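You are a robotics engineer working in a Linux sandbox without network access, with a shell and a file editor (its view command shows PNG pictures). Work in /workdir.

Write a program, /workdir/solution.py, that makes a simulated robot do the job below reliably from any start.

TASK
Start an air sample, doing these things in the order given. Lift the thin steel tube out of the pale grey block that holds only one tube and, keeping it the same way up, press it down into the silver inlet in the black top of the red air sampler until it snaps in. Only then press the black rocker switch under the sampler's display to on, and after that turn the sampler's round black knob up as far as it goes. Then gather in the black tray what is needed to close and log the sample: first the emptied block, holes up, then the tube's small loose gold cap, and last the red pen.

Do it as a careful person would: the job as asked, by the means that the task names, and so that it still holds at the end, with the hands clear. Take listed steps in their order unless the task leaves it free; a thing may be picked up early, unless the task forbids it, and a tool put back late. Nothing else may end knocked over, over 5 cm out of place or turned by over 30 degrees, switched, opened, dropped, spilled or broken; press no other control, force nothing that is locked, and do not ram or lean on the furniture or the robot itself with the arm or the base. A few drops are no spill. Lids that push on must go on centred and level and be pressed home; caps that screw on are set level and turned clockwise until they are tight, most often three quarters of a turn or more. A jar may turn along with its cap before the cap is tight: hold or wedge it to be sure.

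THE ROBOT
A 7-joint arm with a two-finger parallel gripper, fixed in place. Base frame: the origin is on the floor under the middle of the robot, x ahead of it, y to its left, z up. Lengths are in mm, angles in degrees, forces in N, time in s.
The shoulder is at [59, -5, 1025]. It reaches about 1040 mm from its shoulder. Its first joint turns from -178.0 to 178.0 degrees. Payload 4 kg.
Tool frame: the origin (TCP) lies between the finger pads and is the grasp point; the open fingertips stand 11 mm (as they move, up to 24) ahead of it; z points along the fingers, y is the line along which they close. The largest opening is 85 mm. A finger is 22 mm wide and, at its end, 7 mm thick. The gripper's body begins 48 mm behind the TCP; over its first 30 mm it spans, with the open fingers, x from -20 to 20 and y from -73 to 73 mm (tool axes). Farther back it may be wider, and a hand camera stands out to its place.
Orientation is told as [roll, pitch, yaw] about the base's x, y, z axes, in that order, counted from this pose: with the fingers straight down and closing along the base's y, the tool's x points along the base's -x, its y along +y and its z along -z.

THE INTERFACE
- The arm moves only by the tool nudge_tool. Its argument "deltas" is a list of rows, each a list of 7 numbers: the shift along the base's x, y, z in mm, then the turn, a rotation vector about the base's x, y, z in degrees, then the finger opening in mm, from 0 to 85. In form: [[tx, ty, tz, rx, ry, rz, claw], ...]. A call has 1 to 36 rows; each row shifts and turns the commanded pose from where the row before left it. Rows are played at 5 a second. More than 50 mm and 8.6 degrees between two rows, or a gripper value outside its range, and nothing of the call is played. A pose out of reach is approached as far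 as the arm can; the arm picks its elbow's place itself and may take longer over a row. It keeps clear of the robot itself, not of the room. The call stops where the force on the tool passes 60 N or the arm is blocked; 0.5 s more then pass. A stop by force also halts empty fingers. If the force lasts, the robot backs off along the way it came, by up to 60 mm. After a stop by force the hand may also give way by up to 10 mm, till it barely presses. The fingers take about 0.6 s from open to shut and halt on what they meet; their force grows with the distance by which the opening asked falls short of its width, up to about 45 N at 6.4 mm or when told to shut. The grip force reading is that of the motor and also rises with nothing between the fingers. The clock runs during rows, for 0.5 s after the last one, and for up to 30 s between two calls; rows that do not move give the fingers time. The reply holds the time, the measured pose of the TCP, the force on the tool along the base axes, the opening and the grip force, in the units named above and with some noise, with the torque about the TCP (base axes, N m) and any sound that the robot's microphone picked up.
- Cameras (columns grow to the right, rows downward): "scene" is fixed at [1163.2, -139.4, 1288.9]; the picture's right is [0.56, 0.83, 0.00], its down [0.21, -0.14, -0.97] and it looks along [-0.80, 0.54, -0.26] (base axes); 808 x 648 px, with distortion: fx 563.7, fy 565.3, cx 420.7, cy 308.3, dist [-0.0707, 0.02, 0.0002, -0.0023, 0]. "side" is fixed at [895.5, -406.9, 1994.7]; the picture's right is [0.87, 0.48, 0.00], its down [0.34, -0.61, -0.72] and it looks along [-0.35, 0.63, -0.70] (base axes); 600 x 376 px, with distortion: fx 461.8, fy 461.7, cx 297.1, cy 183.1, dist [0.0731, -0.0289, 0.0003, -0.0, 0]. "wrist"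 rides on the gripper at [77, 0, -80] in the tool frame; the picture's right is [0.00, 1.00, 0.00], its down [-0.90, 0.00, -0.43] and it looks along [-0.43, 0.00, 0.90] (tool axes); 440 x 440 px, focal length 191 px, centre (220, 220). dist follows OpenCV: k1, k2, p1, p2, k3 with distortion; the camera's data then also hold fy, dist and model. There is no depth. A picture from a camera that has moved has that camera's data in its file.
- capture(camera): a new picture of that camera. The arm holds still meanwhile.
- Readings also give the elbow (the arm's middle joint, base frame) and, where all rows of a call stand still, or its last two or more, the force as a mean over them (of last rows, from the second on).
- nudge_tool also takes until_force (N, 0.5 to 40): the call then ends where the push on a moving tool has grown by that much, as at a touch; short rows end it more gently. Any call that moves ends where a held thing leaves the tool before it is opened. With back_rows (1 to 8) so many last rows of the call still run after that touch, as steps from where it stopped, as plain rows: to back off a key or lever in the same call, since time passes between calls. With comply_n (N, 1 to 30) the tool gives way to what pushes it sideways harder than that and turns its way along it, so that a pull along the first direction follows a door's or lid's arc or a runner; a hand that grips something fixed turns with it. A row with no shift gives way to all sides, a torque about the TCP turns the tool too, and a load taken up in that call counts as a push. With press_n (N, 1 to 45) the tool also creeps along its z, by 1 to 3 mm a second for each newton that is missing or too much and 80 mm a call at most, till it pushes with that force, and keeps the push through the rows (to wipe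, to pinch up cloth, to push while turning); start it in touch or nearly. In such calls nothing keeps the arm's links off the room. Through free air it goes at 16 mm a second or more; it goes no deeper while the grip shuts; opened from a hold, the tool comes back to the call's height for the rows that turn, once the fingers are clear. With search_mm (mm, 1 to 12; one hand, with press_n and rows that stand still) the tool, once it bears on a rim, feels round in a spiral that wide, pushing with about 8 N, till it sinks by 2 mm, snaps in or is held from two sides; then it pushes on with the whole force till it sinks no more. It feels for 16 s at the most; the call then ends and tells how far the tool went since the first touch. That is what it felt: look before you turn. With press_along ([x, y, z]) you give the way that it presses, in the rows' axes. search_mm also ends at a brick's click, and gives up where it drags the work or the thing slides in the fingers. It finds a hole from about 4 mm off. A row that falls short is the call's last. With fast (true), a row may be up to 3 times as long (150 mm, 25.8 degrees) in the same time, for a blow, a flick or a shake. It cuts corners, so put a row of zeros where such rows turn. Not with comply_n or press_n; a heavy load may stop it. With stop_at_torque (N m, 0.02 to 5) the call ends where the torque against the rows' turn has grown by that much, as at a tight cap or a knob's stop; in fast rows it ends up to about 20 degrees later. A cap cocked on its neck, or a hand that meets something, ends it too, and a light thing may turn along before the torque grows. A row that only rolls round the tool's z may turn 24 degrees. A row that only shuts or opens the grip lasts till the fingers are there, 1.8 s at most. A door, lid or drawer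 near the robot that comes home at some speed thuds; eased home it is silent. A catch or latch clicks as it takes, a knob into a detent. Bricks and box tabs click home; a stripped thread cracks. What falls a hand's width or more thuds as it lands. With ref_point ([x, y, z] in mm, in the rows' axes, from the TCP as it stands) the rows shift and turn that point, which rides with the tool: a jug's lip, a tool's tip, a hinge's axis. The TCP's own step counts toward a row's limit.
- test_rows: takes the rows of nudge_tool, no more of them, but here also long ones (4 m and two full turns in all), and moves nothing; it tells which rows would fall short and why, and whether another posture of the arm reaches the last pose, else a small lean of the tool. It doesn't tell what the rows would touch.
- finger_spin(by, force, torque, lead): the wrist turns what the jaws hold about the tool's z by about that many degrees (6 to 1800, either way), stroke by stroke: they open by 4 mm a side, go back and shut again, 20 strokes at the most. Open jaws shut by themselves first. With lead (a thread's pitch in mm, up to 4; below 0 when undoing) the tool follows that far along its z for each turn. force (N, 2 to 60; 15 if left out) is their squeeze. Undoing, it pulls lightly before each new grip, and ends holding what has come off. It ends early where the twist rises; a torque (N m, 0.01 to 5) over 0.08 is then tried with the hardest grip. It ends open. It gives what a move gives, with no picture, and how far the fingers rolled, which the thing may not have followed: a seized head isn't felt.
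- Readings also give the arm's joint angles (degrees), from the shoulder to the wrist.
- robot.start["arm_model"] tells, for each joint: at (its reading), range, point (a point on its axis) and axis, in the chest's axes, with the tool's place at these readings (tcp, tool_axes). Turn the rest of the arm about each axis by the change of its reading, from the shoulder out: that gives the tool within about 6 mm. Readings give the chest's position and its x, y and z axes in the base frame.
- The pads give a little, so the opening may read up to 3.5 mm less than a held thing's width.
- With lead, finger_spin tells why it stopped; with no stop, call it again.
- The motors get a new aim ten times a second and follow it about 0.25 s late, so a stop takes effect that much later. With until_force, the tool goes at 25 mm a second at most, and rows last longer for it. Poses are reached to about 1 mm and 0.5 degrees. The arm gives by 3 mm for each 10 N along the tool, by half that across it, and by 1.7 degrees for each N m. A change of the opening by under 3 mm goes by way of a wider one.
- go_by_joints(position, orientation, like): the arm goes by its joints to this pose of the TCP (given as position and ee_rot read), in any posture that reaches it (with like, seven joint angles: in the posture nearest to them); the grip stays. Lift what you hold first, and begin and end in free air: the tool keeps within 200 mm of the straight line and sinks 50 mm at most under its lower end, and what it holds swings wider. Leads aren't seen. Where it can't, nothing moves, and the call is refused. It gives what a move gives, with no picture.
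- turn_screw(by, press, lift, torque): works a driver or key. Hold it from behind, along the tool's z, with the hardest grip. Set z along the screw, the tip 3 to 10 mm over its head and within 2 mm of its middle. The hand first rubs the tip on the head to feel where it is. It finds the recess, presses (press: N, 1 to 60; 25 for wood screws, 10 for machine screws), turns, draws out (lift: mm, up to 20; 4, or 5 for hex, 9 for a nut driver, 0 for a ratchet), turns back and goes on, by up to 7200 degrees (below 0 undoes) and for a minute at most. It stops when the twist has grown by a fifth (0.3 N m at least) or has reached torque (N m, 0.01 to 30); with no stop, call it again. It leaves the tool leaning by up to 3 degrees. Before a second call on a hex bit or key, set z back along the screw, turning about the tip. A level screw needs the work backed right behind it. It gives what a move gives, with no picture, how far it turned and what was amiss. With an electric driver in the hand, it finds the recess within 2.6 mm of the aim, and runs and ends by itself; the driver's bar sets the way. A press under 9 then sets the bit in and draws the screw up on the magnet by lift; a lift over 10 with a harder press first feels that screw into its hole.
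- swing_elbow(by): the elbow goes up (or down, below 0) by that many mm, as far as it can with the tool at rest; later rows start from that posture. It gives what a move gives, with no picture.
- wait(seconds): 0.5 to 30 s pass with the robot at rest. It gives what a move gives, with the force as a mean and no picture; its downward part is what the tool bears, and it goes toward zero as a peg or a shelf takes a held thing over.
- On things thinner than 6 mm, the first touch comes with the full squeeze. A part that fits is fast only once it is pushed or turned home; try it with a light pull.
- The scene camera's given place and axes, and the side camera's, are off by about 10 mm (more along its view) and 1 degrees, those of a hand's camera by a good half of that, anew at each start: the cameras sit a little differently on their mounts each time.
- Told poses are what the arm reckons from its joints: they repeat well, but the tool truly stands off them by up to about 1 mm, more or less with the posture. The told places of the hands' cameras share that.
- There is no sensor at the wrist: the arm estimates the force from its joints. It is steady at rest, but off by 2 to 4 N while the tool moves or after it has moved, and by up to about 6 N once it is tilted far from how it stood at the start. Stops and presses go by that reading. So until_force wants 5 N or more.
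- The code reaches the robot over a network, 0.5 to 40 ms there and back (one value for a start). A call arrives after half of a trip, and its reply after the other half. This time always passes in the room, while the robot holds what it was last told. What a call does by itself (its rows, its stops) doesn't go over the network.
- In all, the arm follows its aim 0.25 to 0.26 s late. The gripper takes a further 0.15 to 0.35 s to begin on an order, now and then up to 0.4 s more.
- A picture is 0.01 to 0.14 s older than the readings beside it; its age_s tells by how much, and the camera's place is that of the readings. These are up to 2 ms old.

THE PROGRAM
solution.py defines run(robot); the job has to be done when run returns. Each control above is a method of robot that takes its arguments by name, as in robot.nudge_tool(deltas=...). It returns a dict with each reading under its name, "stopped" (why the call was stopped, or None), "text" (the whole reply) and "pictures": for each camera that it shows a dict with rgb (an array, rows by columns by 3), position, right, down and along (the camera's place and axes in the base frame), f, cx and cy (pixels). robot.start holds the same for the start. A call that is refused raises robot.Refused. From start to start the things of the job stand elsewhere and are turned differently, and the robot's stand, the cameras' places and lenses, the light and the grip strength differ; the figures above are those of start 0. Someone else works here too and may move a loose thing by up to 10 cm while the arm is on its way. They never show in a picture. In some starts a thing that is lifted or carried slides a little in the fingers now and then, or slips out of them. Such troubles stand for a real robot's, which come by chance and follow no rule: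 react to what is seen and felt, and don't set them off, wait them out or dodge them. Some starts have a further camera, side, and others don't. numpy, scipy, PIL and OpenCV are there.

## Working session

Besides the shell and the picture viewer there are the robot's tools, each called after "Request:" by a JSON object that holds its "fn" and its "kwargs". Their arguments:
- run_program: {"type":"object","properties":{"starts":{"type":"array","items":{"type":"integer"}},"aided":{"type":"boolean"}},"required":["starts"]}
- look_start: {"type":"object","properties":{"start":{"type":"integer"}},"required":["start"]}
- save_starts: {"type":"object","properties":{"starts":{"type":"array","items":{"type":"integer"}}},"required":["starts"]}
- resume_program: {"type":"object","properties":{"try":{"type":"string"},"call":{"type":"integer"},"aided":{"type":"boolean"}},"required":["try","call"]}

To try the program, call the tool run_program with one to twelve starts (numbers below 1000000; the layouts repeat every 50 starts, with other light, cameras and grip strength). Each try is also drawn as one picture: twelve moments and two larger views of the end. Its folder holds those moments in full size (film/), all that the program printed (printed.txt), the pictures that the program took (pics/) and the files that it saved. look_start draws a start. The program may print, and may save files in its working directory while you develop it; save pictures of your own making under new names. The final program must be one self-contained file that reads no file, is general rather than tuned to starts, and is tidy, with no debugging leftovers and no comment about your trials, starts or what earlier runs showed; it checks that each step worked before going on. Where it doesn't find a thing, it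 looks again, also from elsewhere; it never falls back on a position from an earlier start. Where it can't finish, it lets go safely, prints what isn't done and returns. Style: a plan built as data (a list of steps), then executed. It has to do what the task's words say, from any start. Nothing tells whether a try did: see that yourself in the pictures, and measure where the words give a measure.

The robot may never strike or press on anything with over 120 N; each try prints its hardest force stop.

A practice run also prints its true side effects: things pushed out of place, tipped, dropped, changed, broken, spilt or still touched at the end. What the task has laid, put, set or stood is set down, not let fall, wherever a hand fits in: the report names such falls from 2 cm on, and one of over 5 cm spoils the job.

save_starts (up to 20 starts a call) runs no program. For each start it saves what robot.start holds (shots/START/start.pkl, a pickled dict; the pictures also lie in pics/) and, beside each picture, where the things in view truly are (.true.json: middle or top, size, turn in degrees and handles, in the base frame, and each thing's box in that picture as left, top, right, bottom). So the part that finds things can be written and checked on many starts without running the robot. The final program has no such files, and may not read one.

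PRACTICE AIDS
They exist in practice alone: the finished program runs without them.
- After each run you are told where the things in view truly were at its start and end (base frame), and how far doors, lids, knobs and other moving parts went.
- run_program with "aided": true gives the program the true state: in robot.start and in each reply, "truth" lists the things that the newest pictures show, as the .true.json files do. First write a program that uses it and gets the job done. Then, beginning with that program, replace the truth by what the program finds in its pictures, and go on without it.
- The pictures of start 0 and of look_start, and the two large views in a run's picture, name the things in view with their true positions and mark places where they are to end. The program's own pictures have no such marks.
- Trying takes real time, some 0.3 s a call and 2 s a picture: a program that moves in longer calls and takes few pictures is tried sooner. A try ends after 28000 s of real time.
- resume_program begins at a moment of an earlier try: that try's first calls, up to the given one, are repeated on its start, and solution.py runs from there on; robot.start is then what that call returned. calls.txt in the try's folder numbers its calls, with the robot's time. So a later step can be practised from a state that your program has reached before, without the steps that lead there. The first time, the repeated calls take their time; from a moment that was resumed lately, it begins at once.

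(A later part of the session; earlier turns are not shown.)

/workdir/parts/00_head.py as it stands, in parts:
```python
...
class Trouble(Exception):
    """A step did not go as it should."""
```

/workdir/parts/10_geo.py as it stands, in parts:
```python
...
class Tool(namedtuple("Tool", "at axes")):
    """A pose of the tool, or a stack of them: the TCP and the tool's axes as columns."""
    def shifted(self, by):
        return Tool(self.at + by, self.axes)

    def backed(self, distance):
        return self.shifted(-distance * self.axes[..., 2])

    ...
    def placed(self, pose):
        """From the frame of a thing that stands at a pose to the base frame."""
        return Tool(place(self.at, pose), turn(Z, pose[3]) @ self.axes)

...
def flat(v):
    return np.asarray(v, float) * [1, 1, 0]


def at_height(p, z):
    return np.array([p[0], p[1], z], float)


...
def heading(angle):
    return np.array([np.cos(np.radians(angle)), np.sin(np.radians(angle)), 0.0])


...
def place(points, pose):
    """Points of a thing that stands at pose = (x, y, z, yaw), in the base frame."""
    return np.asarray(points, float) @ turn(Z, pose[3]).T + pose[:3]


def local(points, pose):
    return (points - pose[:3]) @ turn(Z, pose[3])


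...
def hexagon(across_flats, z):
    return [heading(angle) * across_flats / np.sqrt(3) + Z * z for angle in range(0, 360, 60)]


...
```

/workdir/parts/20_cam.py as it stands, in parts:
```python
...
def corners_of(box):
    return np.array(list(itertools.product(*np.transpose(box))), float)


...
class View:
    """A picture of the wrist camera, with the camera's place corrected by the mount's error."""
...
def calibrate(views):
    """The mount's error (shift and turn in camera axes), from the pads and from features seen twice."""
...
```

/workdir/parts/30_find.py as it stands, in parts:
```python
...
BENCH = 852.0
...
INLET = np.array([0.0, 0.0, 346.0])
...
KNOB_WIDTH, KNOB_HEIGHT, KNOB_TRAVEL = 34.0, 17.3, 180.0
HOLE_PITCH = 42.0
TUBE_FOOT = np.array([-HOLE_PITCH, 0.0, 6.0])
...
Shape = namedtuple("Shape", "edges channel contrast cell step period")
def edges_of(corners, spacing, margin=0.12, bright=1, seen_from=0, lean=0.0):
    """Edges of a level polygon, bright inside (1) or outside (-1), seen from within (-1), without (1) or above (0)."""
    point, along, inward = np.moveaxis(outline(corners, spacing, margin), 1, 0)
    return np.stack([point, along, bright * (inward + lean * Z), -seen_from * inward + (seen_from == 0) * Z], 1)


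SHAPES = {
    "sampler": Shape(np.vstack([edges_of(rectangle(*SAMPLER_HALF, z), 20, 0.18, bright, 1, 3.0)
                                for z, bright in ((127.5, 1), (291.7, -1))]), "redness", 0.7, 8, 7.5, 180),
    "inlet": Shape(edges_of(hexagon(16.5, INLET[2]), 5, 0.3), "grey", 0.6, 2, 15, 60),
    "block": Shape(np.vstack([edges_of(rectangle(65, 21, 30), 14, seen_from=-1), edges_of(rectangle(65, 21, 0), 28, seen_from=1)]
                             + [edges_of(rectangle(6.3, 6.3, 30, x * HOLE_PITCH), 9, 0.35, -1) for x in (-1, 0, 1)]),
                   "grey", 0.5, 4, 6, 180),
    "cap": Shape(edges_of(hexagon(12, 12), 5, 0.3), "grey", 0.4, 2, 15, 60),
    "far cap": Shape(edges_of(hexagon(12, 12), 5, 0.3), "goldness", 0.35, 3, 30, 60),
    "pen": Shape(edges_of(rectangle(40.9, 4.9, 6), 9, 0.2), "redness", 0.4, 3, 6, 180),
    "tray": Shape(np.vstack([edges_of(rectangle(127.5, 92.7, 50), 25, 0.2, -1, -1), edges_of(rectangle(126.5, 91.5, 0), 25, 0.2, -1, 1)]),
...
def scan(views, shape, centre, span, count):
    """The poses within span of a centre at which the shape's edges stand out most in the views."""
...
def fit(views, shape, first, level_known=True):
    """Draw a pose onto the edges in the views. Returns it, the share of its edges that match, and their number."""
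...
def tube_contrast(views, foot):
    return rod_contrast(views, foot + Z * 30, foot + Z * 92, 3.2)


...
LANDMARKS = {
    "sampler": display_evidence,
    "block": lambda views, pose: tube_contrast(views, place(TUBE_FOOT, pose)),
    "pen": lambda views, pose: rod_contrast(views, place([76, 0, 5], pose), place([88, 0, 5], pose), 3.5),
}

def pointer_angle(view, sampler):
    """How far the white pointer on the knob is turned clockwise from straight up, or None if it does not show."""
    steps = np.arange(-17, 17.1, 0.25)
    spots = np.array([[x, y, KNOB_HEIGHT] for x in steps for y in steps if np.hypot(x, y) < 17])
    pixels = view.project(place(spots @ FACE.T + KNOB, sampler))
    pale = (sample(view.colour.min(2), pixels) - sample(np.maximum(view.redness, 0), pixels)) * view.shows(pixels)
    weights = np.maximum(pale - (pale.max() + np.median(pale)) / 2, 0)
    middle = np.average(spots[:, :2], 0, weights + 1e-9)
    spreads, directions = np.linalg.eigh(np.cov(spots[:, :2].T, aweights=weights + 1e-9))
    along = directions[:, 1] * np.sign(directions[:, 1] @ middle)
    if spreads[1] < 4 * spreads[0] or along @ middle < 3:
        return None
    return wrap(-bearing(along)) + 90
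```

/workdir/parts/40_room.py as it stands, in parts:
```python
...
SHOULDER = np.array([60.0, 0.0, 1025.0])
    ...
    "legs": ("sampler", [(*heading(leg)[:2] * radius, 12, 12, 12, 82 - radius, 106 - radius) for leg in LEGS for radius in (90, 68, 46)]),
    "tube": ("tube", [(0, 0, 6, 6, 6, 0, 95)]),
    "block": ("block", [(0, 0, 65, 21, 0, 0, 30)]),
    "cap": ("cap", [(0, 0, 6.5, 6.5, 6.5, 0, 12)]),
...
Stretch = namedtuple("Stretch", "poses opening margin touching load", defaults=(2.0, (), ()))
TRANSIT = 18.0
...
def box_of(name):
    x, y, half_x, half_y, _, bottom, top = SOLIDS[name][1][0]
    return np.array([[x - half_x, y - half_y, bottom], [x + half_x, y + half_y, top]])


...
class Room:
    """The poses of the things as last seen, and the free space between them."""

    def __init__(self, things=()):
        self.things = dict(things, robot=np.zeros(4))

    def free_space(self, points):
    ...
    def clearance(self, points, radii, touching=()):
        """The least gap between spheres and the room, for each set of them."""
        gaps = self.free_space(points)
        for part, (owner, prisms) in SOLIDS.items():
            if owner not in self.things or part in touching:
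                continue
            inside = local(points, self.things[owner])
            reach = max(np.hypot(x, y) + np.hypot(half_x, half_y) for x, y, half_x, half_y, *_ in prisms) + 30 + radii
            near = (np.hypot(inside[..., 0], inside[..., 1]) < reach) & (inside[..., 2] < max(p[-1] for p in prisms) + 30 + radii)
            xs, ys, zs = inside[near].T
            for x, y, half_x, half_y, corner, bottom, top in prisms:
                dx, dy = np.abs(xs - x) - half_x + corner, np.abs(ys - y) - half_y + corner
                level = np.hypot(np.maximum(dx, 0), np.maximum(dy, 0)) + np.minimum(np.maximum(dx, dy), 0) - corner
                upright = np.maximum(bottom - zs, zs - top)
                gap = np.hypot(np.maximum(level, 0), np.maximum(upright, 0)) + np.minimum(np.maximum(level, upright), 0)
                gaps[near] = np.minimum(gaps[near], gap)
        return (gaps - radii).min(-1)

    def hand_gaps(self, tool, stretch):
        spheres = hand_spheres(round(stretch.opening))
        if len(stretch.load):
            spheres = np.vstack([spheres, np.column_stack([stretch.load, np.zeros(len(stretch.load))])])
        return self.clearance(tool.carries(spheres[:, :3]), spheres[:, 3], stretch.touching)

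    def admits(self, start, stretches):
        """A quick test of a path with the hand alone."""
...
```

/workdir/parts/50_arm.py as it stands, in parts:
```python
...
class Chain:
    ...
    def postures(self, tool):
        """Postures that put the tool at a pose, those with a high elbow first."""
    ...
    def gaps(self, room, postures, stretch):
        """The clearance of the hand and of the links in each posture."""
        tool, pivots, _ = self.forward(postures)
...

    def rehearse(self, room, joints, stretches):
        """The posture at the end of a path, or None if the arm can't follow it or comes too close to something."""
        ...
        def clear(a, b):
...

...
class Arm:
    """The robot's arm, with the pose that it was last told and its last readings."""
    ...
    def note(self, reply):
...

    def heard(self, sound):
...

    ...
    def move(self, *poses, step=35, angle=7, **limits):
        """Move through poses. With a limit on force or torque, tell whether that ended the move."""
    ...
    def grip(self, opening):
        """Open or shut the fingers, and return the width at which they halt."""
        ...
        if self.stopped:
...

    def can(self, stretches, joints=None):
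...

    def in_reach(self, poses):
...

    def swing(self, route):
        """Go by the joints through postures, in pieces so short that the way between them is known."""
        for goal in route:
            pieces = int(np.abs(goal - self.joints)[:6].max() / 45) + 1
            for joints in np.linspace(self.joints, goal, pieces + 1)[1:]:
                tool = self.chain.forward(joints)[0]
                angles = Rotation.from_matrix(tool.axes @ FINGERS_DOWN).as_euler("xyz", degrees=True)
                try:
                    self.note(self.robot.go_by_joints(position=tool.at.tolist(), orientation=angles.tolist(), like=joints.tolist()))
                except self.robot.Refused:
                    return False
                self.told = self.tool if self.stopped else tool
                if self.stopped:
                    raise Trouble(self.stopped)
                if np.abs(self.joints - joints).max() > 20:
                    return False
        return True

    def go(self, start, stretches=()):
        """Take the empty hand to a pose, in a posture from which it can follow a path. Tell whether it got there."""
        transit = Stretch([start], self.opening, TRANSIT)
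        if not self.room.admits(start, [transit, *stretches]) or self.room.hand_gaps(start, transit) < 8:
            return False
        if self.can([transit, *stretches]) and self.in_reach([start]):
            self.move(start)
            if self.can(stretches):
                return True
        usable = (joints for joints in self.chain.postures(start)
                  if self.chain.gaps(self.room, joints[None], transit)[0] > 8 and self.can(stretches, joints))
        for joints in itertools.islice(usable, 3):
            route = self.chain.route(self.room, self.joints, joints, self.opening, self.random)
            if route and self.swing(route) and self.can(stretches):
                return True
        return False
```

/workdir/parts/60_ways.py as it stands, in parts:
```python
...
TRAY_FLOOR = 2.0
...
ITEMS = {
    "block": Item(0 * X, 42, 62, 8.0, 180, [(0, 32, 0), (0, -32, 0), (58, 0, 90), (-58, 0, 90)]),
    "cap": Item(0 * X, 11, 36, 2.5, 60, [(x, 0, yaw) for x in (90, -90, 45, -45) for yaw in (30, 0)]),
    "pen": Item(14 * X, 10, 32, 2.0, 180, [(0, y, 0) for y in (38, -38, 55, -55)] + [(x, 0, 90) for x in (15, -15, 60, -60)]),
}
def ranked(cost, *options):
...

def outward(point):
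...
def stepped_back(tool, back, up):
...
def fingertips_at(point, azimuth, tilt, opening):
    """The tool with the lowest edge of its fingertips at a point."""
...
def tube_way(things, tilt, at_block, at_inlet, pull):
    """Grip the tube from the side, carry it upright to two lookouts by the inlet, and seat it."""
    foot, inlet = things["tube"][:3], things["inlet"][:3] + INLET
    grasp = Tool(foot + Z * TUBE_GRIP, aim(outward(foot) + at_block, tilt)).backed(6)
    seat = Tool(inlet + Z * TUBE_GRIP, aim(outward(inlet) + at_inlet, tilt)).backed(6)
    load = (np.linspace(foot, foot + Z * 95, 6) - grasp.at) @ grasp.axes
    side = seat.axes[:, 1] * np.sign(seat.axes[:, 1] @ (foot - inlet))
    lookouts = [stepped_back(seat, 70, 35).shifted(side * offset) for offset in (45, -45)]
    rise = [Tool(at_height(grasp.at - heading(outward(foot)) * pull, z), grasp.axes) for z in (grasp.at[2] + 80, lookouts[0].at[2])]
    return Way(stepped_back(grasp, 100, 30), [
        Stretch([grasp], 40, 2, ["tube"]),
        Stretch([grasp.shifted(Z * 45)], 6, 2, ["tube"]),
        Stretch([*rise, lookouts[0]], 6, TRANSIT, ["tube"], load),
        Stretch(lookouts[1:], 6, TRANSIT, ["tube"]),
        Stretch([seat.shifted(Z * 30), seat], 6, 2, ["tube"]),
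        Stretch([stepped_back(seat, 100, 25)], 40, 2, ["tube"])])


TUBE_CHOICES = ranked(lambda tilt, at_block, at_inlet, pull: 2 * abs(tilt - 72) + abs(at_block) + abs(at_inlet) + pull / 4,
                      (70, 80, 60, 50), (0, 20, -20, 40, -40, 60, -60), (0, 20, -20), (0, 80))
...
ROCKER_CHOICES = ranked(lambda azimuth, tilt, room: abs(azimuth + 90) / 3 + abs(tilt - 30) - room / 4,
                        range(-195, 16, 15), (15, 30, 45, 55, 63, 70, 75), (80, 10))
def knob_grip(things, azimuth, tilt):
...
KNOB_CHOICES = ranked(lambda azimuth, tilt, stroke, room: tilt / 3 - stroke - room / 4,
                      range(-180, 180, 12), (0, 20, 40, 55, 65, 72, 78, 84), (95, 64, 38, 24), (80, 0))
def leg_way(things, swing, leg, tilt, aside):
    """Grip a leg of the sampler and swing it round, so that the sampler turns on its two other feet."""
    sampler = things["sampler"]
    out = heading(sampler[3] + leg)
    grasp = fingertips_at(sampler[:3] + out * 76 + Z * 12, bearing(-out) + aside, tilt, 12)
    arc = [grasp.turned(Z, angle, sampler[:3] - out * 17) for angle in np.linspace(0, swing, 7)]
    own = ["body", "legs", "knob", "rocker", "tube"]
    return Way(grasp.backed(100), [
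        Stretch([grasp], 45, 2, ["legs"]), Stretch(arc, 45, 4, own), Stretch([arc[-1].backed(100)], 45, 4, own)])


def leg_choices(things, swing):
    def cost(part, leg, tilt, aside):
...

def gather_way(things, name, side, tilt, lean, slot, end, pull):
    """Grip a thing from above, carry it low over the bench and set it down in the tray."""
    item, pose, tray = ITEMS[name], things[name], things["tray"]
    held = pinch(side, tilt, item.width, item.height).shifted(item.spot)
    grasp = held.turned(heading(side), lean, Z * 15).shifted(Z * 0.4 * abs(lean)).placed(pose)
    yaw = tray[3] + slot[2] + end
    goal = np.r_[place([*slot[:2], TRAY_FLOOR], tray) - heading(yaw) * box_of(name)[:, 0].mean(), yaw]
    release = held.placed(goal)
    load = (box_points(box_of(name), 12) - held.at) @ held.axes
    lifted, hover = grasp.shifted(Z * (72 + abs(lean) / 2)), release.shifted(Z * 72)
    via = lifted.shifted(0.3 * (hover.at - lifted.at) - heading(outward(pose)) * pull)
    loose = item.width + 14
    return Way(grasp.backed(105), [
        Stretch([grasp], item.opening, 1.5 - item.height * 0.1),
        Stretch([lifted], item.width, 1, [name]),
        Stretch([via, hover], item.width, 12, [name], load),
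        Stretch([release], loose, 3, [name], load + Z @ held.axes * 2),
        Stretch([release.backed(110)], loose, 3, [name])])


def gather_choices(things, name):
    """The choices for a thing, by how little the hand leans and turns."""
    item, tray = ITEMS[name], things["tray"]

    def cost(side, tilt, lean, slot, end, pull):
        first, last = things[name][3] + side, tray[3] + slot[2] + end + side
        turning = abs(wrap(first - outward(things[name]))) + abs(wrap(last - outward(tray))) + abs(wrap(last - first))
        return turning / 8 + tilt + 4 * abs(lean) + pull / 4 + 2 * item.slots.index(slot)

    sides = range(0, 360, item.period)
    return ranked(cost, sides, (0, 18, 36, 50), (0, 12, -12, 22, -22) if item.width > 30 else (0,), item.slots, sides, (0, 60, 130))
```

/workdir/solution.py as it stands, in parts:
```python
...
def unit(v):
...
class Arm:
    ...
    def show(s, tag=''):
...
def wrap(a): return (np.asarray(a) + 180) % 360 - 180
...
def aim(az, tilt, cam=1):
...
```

```bash
cd /workdir && python - <<'EOF'
s=open('parts/60_ways.py').read()
s=s.replace('''foot, inlet = things["tube"][:3], things["inlet"][:3] + INLET''','''foot, inlet = place(TUBE_FOOT, things["block"]), place(INLET, things["sampler"])''')
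s=s.replace('''Stretch([stepped_back(seat, 100, 25)], 40, 2, ["tube"])])''','''Stretch([stepped_back(seat, 100, 25)], 40, 2, ["tube", "seated tube"])])''')
s=s.replace('''"knob", "rocker", "tube"]''','''"knob", "rocker", "seated tube"]''')
s=s.replace('fingertips_at(sampler[:3] + out * 76 + Z * 12,','fingertips_at(at_height(sampler, BENCH + 12) + out * 76,')
s=s.replace('''lifted.shifted(0.3 * (hover.at - lifted.at) - heading''','''lifted.shifted((0.3 - pull / 700) * (hover.at - lifted.at) - heading''')
s=s.replace('(0, 60, 130))','(0, 70, 140, 210))')
s=s.replace('''    yaw = tray[3] + slot[2] + end
    goal = np.r_[place([*slot[:2], TRAY_FLOOR], tray) - heading(yaw) * box_of(name)[:, 0].mean(), yaw]
    release = held.placed(goal)
''','''    release = held.placed(in_slot(tray, name, slot, end))
''').replace('''    item, pose, tray = ITEMS[name], things[name], things["tray"]
    held''','''    item, pose, tray = ITEMS[name], things[name], things["tray"]
    held''')
s=s.replace('''def gather_way(''','''def in_slot(tray, name, slot, end):
    yaw = tray[3] + slot[2] + end
    return np.r_[place([*slot[:2], TRAY_FLOOR], tray) - heading(yaw) * box_of(name)[:, 0].mean(), yaw]


def lies_in(tray, name, pose):
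    return np.all(np.abs(local(place(corners_of(box_of(name)), pose), tray)[:, :2]) < [128, 93])


def gather_way(''')
s=s.replace('''    def cost(side, tilt, lean, slot, end, pull):''','''    def cost(_, side, tilt, lean, slot, end, pull):''').replace('return ranked(cost, sides, (0, 18','return ranked(cost, [name], sides, (0, 18')
s=s.replace('''    return ranked(cost, [name], sides, (0, 18, 36, 50), (0, 12, -12, 22, -22) if item.width > 30 else (0,), item.slots, sides, (0, 70, 140, 210))
''','''    leans = (0, 12, -12, 22, -22) if name == "block" else (0,)
    return ranked(cost, [name], sides, (0, 18, 36, 50), leans, item.slots, sides, (0, 70, 140, 210))


def survey_poses(stations):
    return [Tool(at_height(SHOULDER + heading(azimuth) * radius, z), aim(azimuth, tilt)) for azimuth, radius, z, tilt in stations]


SURVEYS = [survey_poses([(-5, 330, 1280, 32), (35, 330, 1280, 32), (70, 330, 1280, 32),
                         (75, 420, 1280, 58), (40, 420, 1280, 58), (5, 420, 1280, 58)]),
           survey_poses([(-40, 400, 1200, 40), (-5, 400, 1130, 45), (25, 400, 1130, 45), (55, 400, 1130, 45),
                         (85, 430, 1200, 55), (105, 430, 1280, 50)])]


def lookouts(name, pose):
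    """Tool poses from which the surroundings of a thing show, from different sides."""
    if name == "sampler":
        height, stations = 200, [(35, 65, 300), (-35, 65, 300), (15, 50, 330), (-15, 50, 330), (50, 70, 260), (-50, 70, 260)]
    else:
        height, stations = 0, [(25, 35, 230), (-25, 35, 230), (0, 15, 200), (50, 45, 200), (-50, 45, 200), (0, 50, 280)]
    return [Tool(pose[:3] + Z * height, aim(outward(pose) + aside, tilt)).backed(distance) for aside, tilt, distance in stations]
''')
open('parts/60_ways.py','w').write(s)

s=open('parts/40_room.py').read()
s=s.replace('''    "tube": ("tube", [(0, 0, 6, 6, 6, 0, 95)]),
''','''    "seated tube": ("sampler", [(0, 0, 6, 6, 6, 340, 441)]),
    "tube": ("block", [(-HOLE_PITCH, 0, 6, 6, 6, 6, 101)]),
''')
s=s.replace('''    def __init__(self, things=()):
        self.things = dict(things, robot=np.zeros(4))
''','''    def __init__(self, things=(), absent=("seated tube",)):
        self.things, self.absent = dict(things, robot=np.zeros(4)), absent
''')
s=s.replace("if owner not in self.things or part in touching:","if owner not in self.things or part in touching or part in self.absent:")
open('parts/40_room.py','w').write(s)

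s=open('parts/30_find.py').read()
s=s.replace('''    "cap": Shape(edges_of(hexagon(12, 12), 5, 0.3), "grey", 0.4, 2, 15, 60),
    "far cap": Shape(edges_of(hexagon(12, 12), 5, 0.3), "goldness", 0.35, 3, 30, 60),
''','''    "cap": Shape(edges_of(hexagon(12, 12), 5, 0.3), "goldness", 0.35, 3, 30, 60),
    "glaring cap": Shape(edges_of(hexagon(12, 12), 5, 0.3), "grey", 0.4, 2, 15, 60),
''')
s=s.replace('''def pointer_angle(''','''def spot(views, name, near, span, level_known=True):
    """The pose of a thing that the views show within span of a place, or None."""
    shape = SHAPES[name]
    fits = [fit(views, shape, first, level_known) for first in scan(views, shape, near, span, 3 if span > 50 else 1)]
    good = [(matched * share ** 2, pose) for pose, share, matched in fits if share > 0.78 and matched > 0.35 * len(shape.edges)]
    if not good:
        return None
    pose = max(good, key=lambda found: found[0])[1]
    return max(pose, pose + [0, 0, 0, 180], key=lambda turned: LANDMARKS[name](views, turned)) if name in LANDMARKS else pose


def pointer_angle(''')
open('parts/30_find.py','w').write(s)

s=open('parts/50_arm.py').read()
s=s.replace('.max() / 45) + 1','.max() / 30) + 1')
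a=s.index('    def go(self')
s=s[:a]+'''    def postures_for(self, room, start, stretches):
        """Postures with the tool at a pose, from which the arm can follow a path."""
        there = Stretch((), stretches[0].opening if stretches else self.opening)
        if room.admits(start, stretches) and room.hand_gaps(start, there) > 8:
            for joints in self.chain.postures(start):
                if self.chain.gaps(room, joints[None], there)[0] > 8 and self.chain.rehearse(room, joints, stretches) is not None:
                    yield joints

    def go(self, start, stretches=()):
        """Take the empty hand to a pose, in a posture from which it can follow a path. Tell whether it got there."""
        transit = Stretch([start], self.opening, TRANSIT)
        if self.room.admits(start, stretches) and self.can([transit, *stretches]) and self.in_reach([start]):
            self.move(start)
            if self.can(stretches):
                return True
        for joints in itertools.islice(self.postures_for(self.room, start, stretches), 3):
            route = self.chain.route(self.room, self.joints, joints, self.opening, self.random)
            if route and self.swing(route) and self.can(stretches):
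                return True
        return False


'''
open('parts/50_arm.py','w').write(s)
EOF
cat > parts/70_job.py <<'EOF'
# ---------------------------------------------------------------- the job

BENCH_MIDDLE, BENCH_SPAN = np.array([400.0, 220.0]), 680
# Where the tube is tried, in mm along and across the fingers, until it snaps in.
INLET_TRIES = [(0, 0), (3.5, 0), (-3.5, 0), (2, 3.3), (2, -3.3), (-2, 3.3), (-2, -3.3), (7, 0), (-7, 0), (10.5, 0), (-10.5, 0)]


class Job:
    """The steps of the job. Each one checks its own result and raises Trouble if that is not as it should be."""

    def __init__(self, robot):
        self.robot, self.room = robot, Room()
        self.things, self.arm = self.room.things, Arm(robot, self.room)
        self.mount = None
        self.way_back = []
        self.swung = 0.0

    # Seeing

    def look(self, load=()):
        self.arm.note(self.robot.wait(seconds=0.5))
        picture = self.robot.capture(camera="wrist")["pictures"]["wrist"]
        return View(picture, self.arm.width, np.zeros(6) if self.mount is None else self.mount, load)

    def record(self, name, pose):
        """Note where a thing has been seen, if it has."""
        if pose is not None:
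            if name in ITEMS and "tray" in self.things and lies_in(self.things["tray"], name, pose):
                pose = pose + [0, 0, TRAY_FLOOR, 0]
            self.things[name] = pose
        return pose is not None

    def survey(self, names):
        """Look over the whole bench for things, and from further places for those that do not show."""
        views = []
        for poses in SURVEYS:
            views += [self.look() for pose in poses if self.arm.go(pose)]
            if len(views) > 2:
                self.mount = calibrate(views) if self.mount is None else self.mount
                names = [name for name in names if not self.record(name, spot(views, name, BENCH_MIDDLE, BENCH_SPAN))]
            if not names:
                return
        raise Trouble("not found: " + ", ".join(names))

    def search(self, name):
        """Find a thing anew: round the place where it was, else anywhere on the bench."""
        views, last = [], self.things[name]
        for pose in lookouts(name, last):
            if self.arm.go(pose):
                views.append(self.look())
                if len(views) > 1 and self.record(name, spot(views, name, last, 160)):
                    return
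        self.survey([name])

    def shows(self, view, name, span):
        """Whether a close view shows a thing within span of where it should be; its pose is then renewed."""
        pose = spot([view], name, self.things[name], span)
        if pose is None and name == "cap":
            pose = spot([view], "glaring cap", self.things[name], span)
        if pose is None or np.linalg.norm(flat(pose[:3] - self.things[name][:3])) > 1.5 * span:
            return False
        if name != "sampler" and name != "pen":
            pose[3] = self.things[name][3] + wrap(pose[3] - self.things[name][3], SHAPES[name].period)
        return self.record(name, pose)

    def confirm(self, name):
        """Look whether a thing is still where it was. If not, find it again, so that the step can start anew."""
        view, last = self.look(), self.things[name]
        if name == "sampler":
            pose, share, matched = fit([view], SHAPES["face"], last, level_known=False)
            there = share > 0.7 and matched > 15 and np.abs(pose - last).max() < 8 and self.record(name, pose)
        else:
            there = self.shows(view, name, 12) and abs(wrap(self.things[name][3] - last[3])) < 31
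        if not there:
            self.search(name)
            raise Trouble(f"the {name} is not where it was")
        return view

    # Handling

    def approach(self, way_of, choices):
        """Go to the start of the first way that is open, and return its choice."""
        for choice in choices:
            way = way_of(self.things, *choice)
            if self.arm.go(*way):
                self.arm.grip(way.stretches[0].opening)
                return choice
        raise Trouble("no way is open to the arm")

    def stretches(self, way_of, choice):
        """The poses of each stretch of a way, for the things as they have just been seen."""
        stretches = way_of(self.things, *choice).stretches
        if not self.arm.can(stretches):
            raise Trouble("the way is no longer open")
        return [stretch.poses for stretch in stretches]

    def reach_in(self, poses):
        if self.arm.move(*poses, step=5, until_force=9):
            raise Trouble("the fingers met something")

    def seize(self, width, opening=0):
        if abs(self.arm.grip(opening) - width) > 4.5:
            raise Trouble(f"the fingers halted at {self.arm.width:.0f} mm, not at {width:.0f}")

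    def carry(self, *poses, step=25):
        """Move what the hand holds, noting the way back."""
        self.way_back[:0] = [*poses[-2::-1], self.arm.told]
        self.arm.move(*poses, step=step)
        if self.arm.width < 2:
            raise Trouble("the load slipped out")

    def set_down(self, pose):
        """Lower what the hand holds until it rests, and let go of it."""
        if not self.arm.move(pose.shifted(-Z * 20), step=2.5, until_force=6):
            raise Trouble("the load found nothing to rest on")
        self.way_back = []
        self.arm.grip(self.arm.width + 14)

    def let_go(self):
        """Put back what the hand holds, open it and draw it away."""
        arm, way_back, self.way_back = self.arm, self.way_back, []
        if way_back and arm.width > 2:
            arm.move(*way_back[:-1], way_back[-1].shifted(Z * 35), step=25)
            self.set_down(way_back[-1])
        elif arm.opening < arm.width - 1:
            arm.grip(min(arm.width + 20, 85))
        for away in (arm.told.backed(70), arm.told.backed(30), arm.told.shifted(Z * 60)):
            if self.room.hand_gaps(arm.told, Stretch((), arm.opening)) < TRANSIT and arm.can([Stretch([away], arm.opening, 0)]):
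                arm.move(away, step=12)

    def workable(self, swing):
        """Whether rocker and knob would be within reach with the sampler turned by an angle."""
        room = Room(dict(self.things, sampler=self.things["sampler"] + [0, 0, 0, swing]), self.room.absent)
        needs = [(rocker_way, [choice for choice in ROCKER_CHOICES if choice[2] == 10]),
                 (knob_way, [choice for choice in KNOB_CHOICES if choice[2:] == (38, 0)])]
        return all(any(True for choice in choices for _ in self.arm.postures_for(room, *way_of(room.things, *choice)))
                   for way_of, choices in needs)

    def swing_sampler(self, swing):
        """Turn the sampler on the bench by one of its legs, by an angle or a part of it."""
        before = self.things["sampler"]
        choice = self.approach(leg_way, leg_choices(self.things, swing))
        grasp, arc, leave = self.stretches(leg_way, choice)
        self.reach_in(grasp)
        self.seize(13)
        self.arm.move(*arc, step=3, angle=1.6)
        self.arm.grip(45)
        self.things["sampler"] = before + [0, 0, 0, choice[0]]
        self.arm.move(*leave, step=12)
        self.search("sampler")
        self.swung += wrap(self.things["sampler"][3] - before[3])

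    # The steps

    def find_things(self):
        tool = self.arm.told
        if self.mount is None:
            self.arm.move(Tool(at_height(SHOULDER + heading(outward(tool.at)) * 310, 1140), tool.axes))
        self.survey([name for name in ("sampler", "tray", *ITEMS) if name not in self.things])
        self.arm.grip(40)

    def seat_tube(self):
        arm = self.arm
        choice = self.approach(tube_way, TUBE_CHOICES)
        if tube_contrast([self.confirm("block")], place(TUBE_FOOT, self.things["block"])) < 0.15:
            self.search("block")
            raise Trouble("the tube does not show in the block")
        grasp, lift, carry, aside, _, _ = self.stretches(tube_way, choice)
        self.reach_in(grasp)
        self.look()
        self.seize(6)
        self.carry(*lift, step=8)
        self.carry(*carry)
        views = [self.look()]
        self.carry(*aside)
        inlet = spot([*views, self.look()], "inlet", self.things["sampler"], 14, level_known=False)
        if inlet is None:
            self.let_go()
            self.search("sampler")
            raise Trouble("the inlet is not where it was")
        self.things["sampler"] = np.r_[inlet[:3], self.things["sampler"][3]]
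        (above, seat), leave = (stretch.poses for stretch in tube_way(self.things, *choice).stretches[-2:])
        self.carry(above)
        arm.sounds.clear()
        for along, across in INLET_TRIES:
            offset = unit(flat(seat.axes[:, 2])) * along + seat.axes[:, 1] * across
            arm.move(Tool(at_height(seat.at + offset, arm.told.at[2]), seat.axes))
            arm.move(seat.shifted(offset - Z * 12), step=1.5, until_force=7)
            if arm.heard("snap"):
                break
            arm.move(arm.told.shifted(Z * 12))
        else:
            raise Trouble("the tube did not snap in")
        self.way_back, self.room.absent = [], ["tube"]
        arm.grip(40)
        arm.move(*leave, step=15)
        if arm.heard("pop") or tube_contrast([self.look()], place(INLET, self.things["sampler"])) < 0.15:
            raise Trouble("the tube does not stand in the inlet")

    def expose_controls(self):
        for _ in range(5):
            swing = next((swing for swing in sorted(range(-96, 97, 12), key=abs) if self.workable(swing)), None)
            if swing == 0:
                return
            if swing is not None:
                self.swing_sampler(swing + 14 * np.sign(swing))
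        raise Trouble("the sampler's controls are out of reach")

    def switch_on(self):
        choice = self.approach(rocker_way, ROCKER_CHOICES)
        self.confirm("sampler")
        (near,), (pressed,), _ = self.stretches(rocker_way, choice)
        start = self.arm.told
        self.reach_in([near])
        self.arm.sounds.clear()
        for depth in (0, 1.5, 3, 4.5):
            if self.arm.move(pressed.shifted(unit(pressed.at - near.at) * depth), step=1.5, until_force=9) or self.arm.heard("click"):
                break
        self.arm.move(near, start, step=12)
        if not self.arm.heard("click"):
            raise Trouble("the switch did not click")

    def turn_knob(self):
        arm = self.arm
        choice = self.approach(knob_way, KNOB_CHOICES)
        self.confirm("sampler")
        start, (azimuth, tilt, stroke, _) = arm.told, choice
        way_in, _ = self.stretches(knob_way, choice)
        self.reach_in(way_in)
        expected = None
        for _ in range(14):
            pointer = pointer_angle(self.look(), self.things["sampler"])
            print("pointer", pointer, expected)
            if pointer is None:
                raise Trouble("the knob's pointer does not show")
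            if expected is not None and KNOB_TRAVEL - 8 < pointer < expected - 5:
                return arm.move(*way_in[-2::-1], start, step=12)
            angle = min(stroke, max(KNOB_TRAVEL - pointer, 0) + 12)
            arc = [knob_grip(self.things, azimuth - part, tilt) for part in np.linspace(0, angle, int(angle / 5) + 2)]
            self.seize(KNOB_WIDTH, KNOB_WIDTH - 3)
            arm.move(*arc[1:], angle=5.1)
            arm.grip(48)
            arm.move(*arc[-2::-1], angle=5.1)
            expected = pointer + angle
        raise Trouble("the knob did not reach its stop")

    def restore_sampler(self):
        for _ in range(5):
            if abs(self.swung) < 12:
                return
            self.swing_sampler(-self.swung - 4 * np.sign(self.swung))
        raise Trouble("the sampler is still turned")

    def gather(self, name):
        arm = self.arm
        choice = self.approach(gather_way, gather_choices(self.things, name))
        self.confirm(name)
        grasp, lift, carry, release, leave = self.stretches(gather_way, choice)
        self.reach_in(grasp)
        self.look()
        self.seize(ITEMS[name].width)
        self.carry(*lift, step=12)
        self.carry(*carry)
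        load = gather_way(self.things, *choice).stretches[2].load
        print("tray", fit([self.look(load)], SHAPES["tray"], self.things["tray"])[1:])
        arm.move(release[0].shifted(Z * 25), step=5, until_force=8)
        self.set_down(release[0])
        arm.move(*leave, step=15)
        self.things[name] = in_slot(self.things["tray"], name, *choice[4:6])
        if not self.shows(self.look(), name, 25):
            self.search(name)
        if not lies_in(self.things["tray"], name, self.things[name]):
            raise Trouble(f"the {name} is not in the tray")

    def withdraw(self):
        if not any(self.arm.go(pose) for pose in SURVEYS[0][:3]):
            raise Trouble("no way is open to the arm")


Step = namedtuple("Step", "title action arguments", defaults=[()])
ATTEMPTS = 5
PLAN = [
    Step("find the things", Job.find_things),
    Step("press the tube into the inlet", Job.seat_tube),
    Step("bring the sampler's controls within reach", Job.expose_controls),
    Step("press the switch to on", Job.switch_on),
    Step("turn the knob up", Job.turn_knob),
    Step("turn the sampler back as it stood", Job.restore_sampler),
    Step("put the block in the tray", Job.gather, ["block"]),
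    Step("put the cap in the tray", Job.gather, ["cap"]),
    Step("put the pen in the tray", Job.gather, ["pen"]),
    Step("take the hand clear", Job.withdraw),
]


def perform(job, step):
    """Do a step, letting go and starting it anew after any trouble. Tell whether it got done."""
    for _ in range(ATTEMPTS):
        try:
            step.action(job, *step.arguments)
            return True
        except (Trouble, job.robot.Refused) as trouble:
            print(f"{step.title}: {trouble}")
        try:
            job.let_go()
        except (Trouble, job.robot.Refused) as trouble:
            print(f"letting go: {trouble}")
    return False


def run(robot):
    job = Job(robot)
    for number, step in enumerate(PLAN):
        if not perform(job, step):
            print("Not done: " + "; ".join(left.title for left in PLAN[number:]))
            return
    print("The job is done.")
EOF
cat > dev/devtail.py <<'EOF'


# ---- development only
import pickle, time as _time, traceback
_run = run
class _Recorder:
    def __init__(s, robot):
        s.r = robot; s.start = robot.start; s.Refused = robot.Refused; s.calls = []; s.f = open('trace.txt', 'w'); s.pics = 0
    def __getattr__(s, name):
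        def call(**k):
            try: rep = getattr(s.r, name)(**k)
            except s.Refused as e:
                s.calls.append((name, k, str(e))); s.f.write(f'{len(s.calls)} {name} REFUSED {e}\n'); raise
            s.calls.append((name, k, dict(rep)))
            if name == 'capture': s.f.write(f'{len(s.calls)} picture {s.pics}\n'); s.pics += 1
            elif name == 'test_rows':
                if 'fall short' in rep['text']: s.f.write(f'{len(s.calls)} test_rows {rep["text"][:200]!r}\n')
            elif name != 'wait':
                h = [l for l in rep['text'].splitlines() if l.startswith('heard')]
                s.f.write(f'{len(s.calls)} {name[:5]} {len(k.get("deltas", []))} t={rep["t"]} p={rep["position"]} F={rep["ft_force"]} T={rep["torque"]} w={rep["width"]} q={np.round(rep["joint angles"]).astype(int).tolist()} {h or ""} {(rep["stopped"] or "")[:110]}\n')
            return rep
        return call
def run(robot):
    rec = _Recorder(robot)
    global print, perform
    _print, _perform, _approach = print, perform, Job.approach
    def print(*a): rec.f.write('>>> ' + ' '.join(map(str, a)) + '\n'); _print(*a)
    def perform(job, step):
        rec.f.write(f'== {step.title}\n'); ok = _perform(job, step)
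        rec.f.write('   ' + ' '.join(f'{k}={np.round(v, 1).tolist()}' for k, v in job.things.items() if k != 'robot') + '\n'); return ok
    def approach(job, way_of, choices):
        c = _approach(job, way_of, choices); rec.f.write(f'-- {way_of.__name__} {c}\n'); return c
    Job.approach = approach
    try: _run(rec)
    except Exception: print(traceback.format_exc()[-900:])
    finally:
        rec.f.close(); pickle.dump((dict(rec.start), rec.calls), open('calls.pkl', 'wb')); print, perform, Job.approach = _print, _perform, _approach
EOF
cat > build.sh <<'EOF'
#!/bin/bash
cd /workdir; cat parts/[0-9]*.py > solution.py
[ "$1" = final ] || cat dev/devtail.py >> solution.py
python -m pyflakes solution.py 2>/dev/null; python -c "import ast;ast.parse(open('solution.py').read())"; wc -l solution.py
EOF
chmod +x build.sh; ./build.sh
```

```text
1327 solution.py
```

Request:
{"fn": "run_program", "kwargs": {"starts": [0]}}

```text
start 0: the program ran to its end; ended at 276 s after 160 calls; force stops 0; side effects: none; picture: runs/010_start0/film.png
truly, at the start (base frame, mm): air sampler middle [541.0, 667.0, 1025.0], turned -21.0 degrees; sampler switch middle [461.0, 600.0, 1026.0], turned to -11.0 degrees (shut -11.0, open 11.0); flow knob middle [544.0, 565.0, 1026.0], turned to -0.0 degrees (shut 0.0, open 180.0); tube block middle [307.0, 624.0, 867.0], turned -103.0 degrees; black tray top [587.0, 211.0, 854.0], turned -56.0 degrees; tube cap middle [297.0, 481.0, 858.0], turned -45.0 degrees; pen middle [364.0, 320.0, 857.0], turned 51.0 degrees; black tray middle [587.0, 211.0, 877.0], turned -56.0 degrees
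truly, at the end (base frame, mm): air sampler middle [541.0, 666.0, 1025.0], turned -21.0 degrees; sampler switch middle [462.0, 599.0, 1027.0], turned to 11.0 degrees (shut -11.0, open 11.0); flow knob middle [545.0, 564.0, 1026.0], turned to 180.0 degrees (shut 0.0, open 180.0); tube block middle [562.0, 194.0, 871.0], turned -55.0 degrees; black tray top [587.0, 211.0, 854.0], turned -56.0 degrees; tube cap middle [538.0, 286.0, 862.0], turned -30.0 degrees; pen middle [435.0, 285.0, 856.0], turned 39.0 degrees; black tray middle [587.0, 211.0, 877.0], turned -56.0 degrees
truly, parts that move: sampler switch turns from -11 (shut) to 11 (open) degrees: -11 at the start, -11 to 11 on the way, 11 at the end; flow knob turns from 0 (shut) to 180 (open) degrees: -0 at the start, -0 to 180 on the way, 180 at the end; lab balance tare button slides from 0 (shut) to 2 (open) mm: -0 at the start, -0 to -0 on the way, -0 at the end; lab balance side door slides from 0 (shut) to 108 (open) mm: 0 at the start, 0 to 0 on the way, 0 at the end
pointer -0.9673951129306886 None
pointer 94.17513600617107 94.03260488706931
pointer 179.95155242027255 189.17513600617107
tray (np.float64(0.8636363636363636), np.int64(19))
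tray (np.float64(0.6923076923076923), np.int64(9))
put the pen in the tray: the fingers halted at 0 mm, not at 10
put the pen in the tray: the pen is not where it was
put the pen in the tray: no way is open to the arm
put the pen in the tray: no way is open to the arm
put the pen in the tray: no way is open to the arm
Not done: put the pen in the tray; take the hand clear
```

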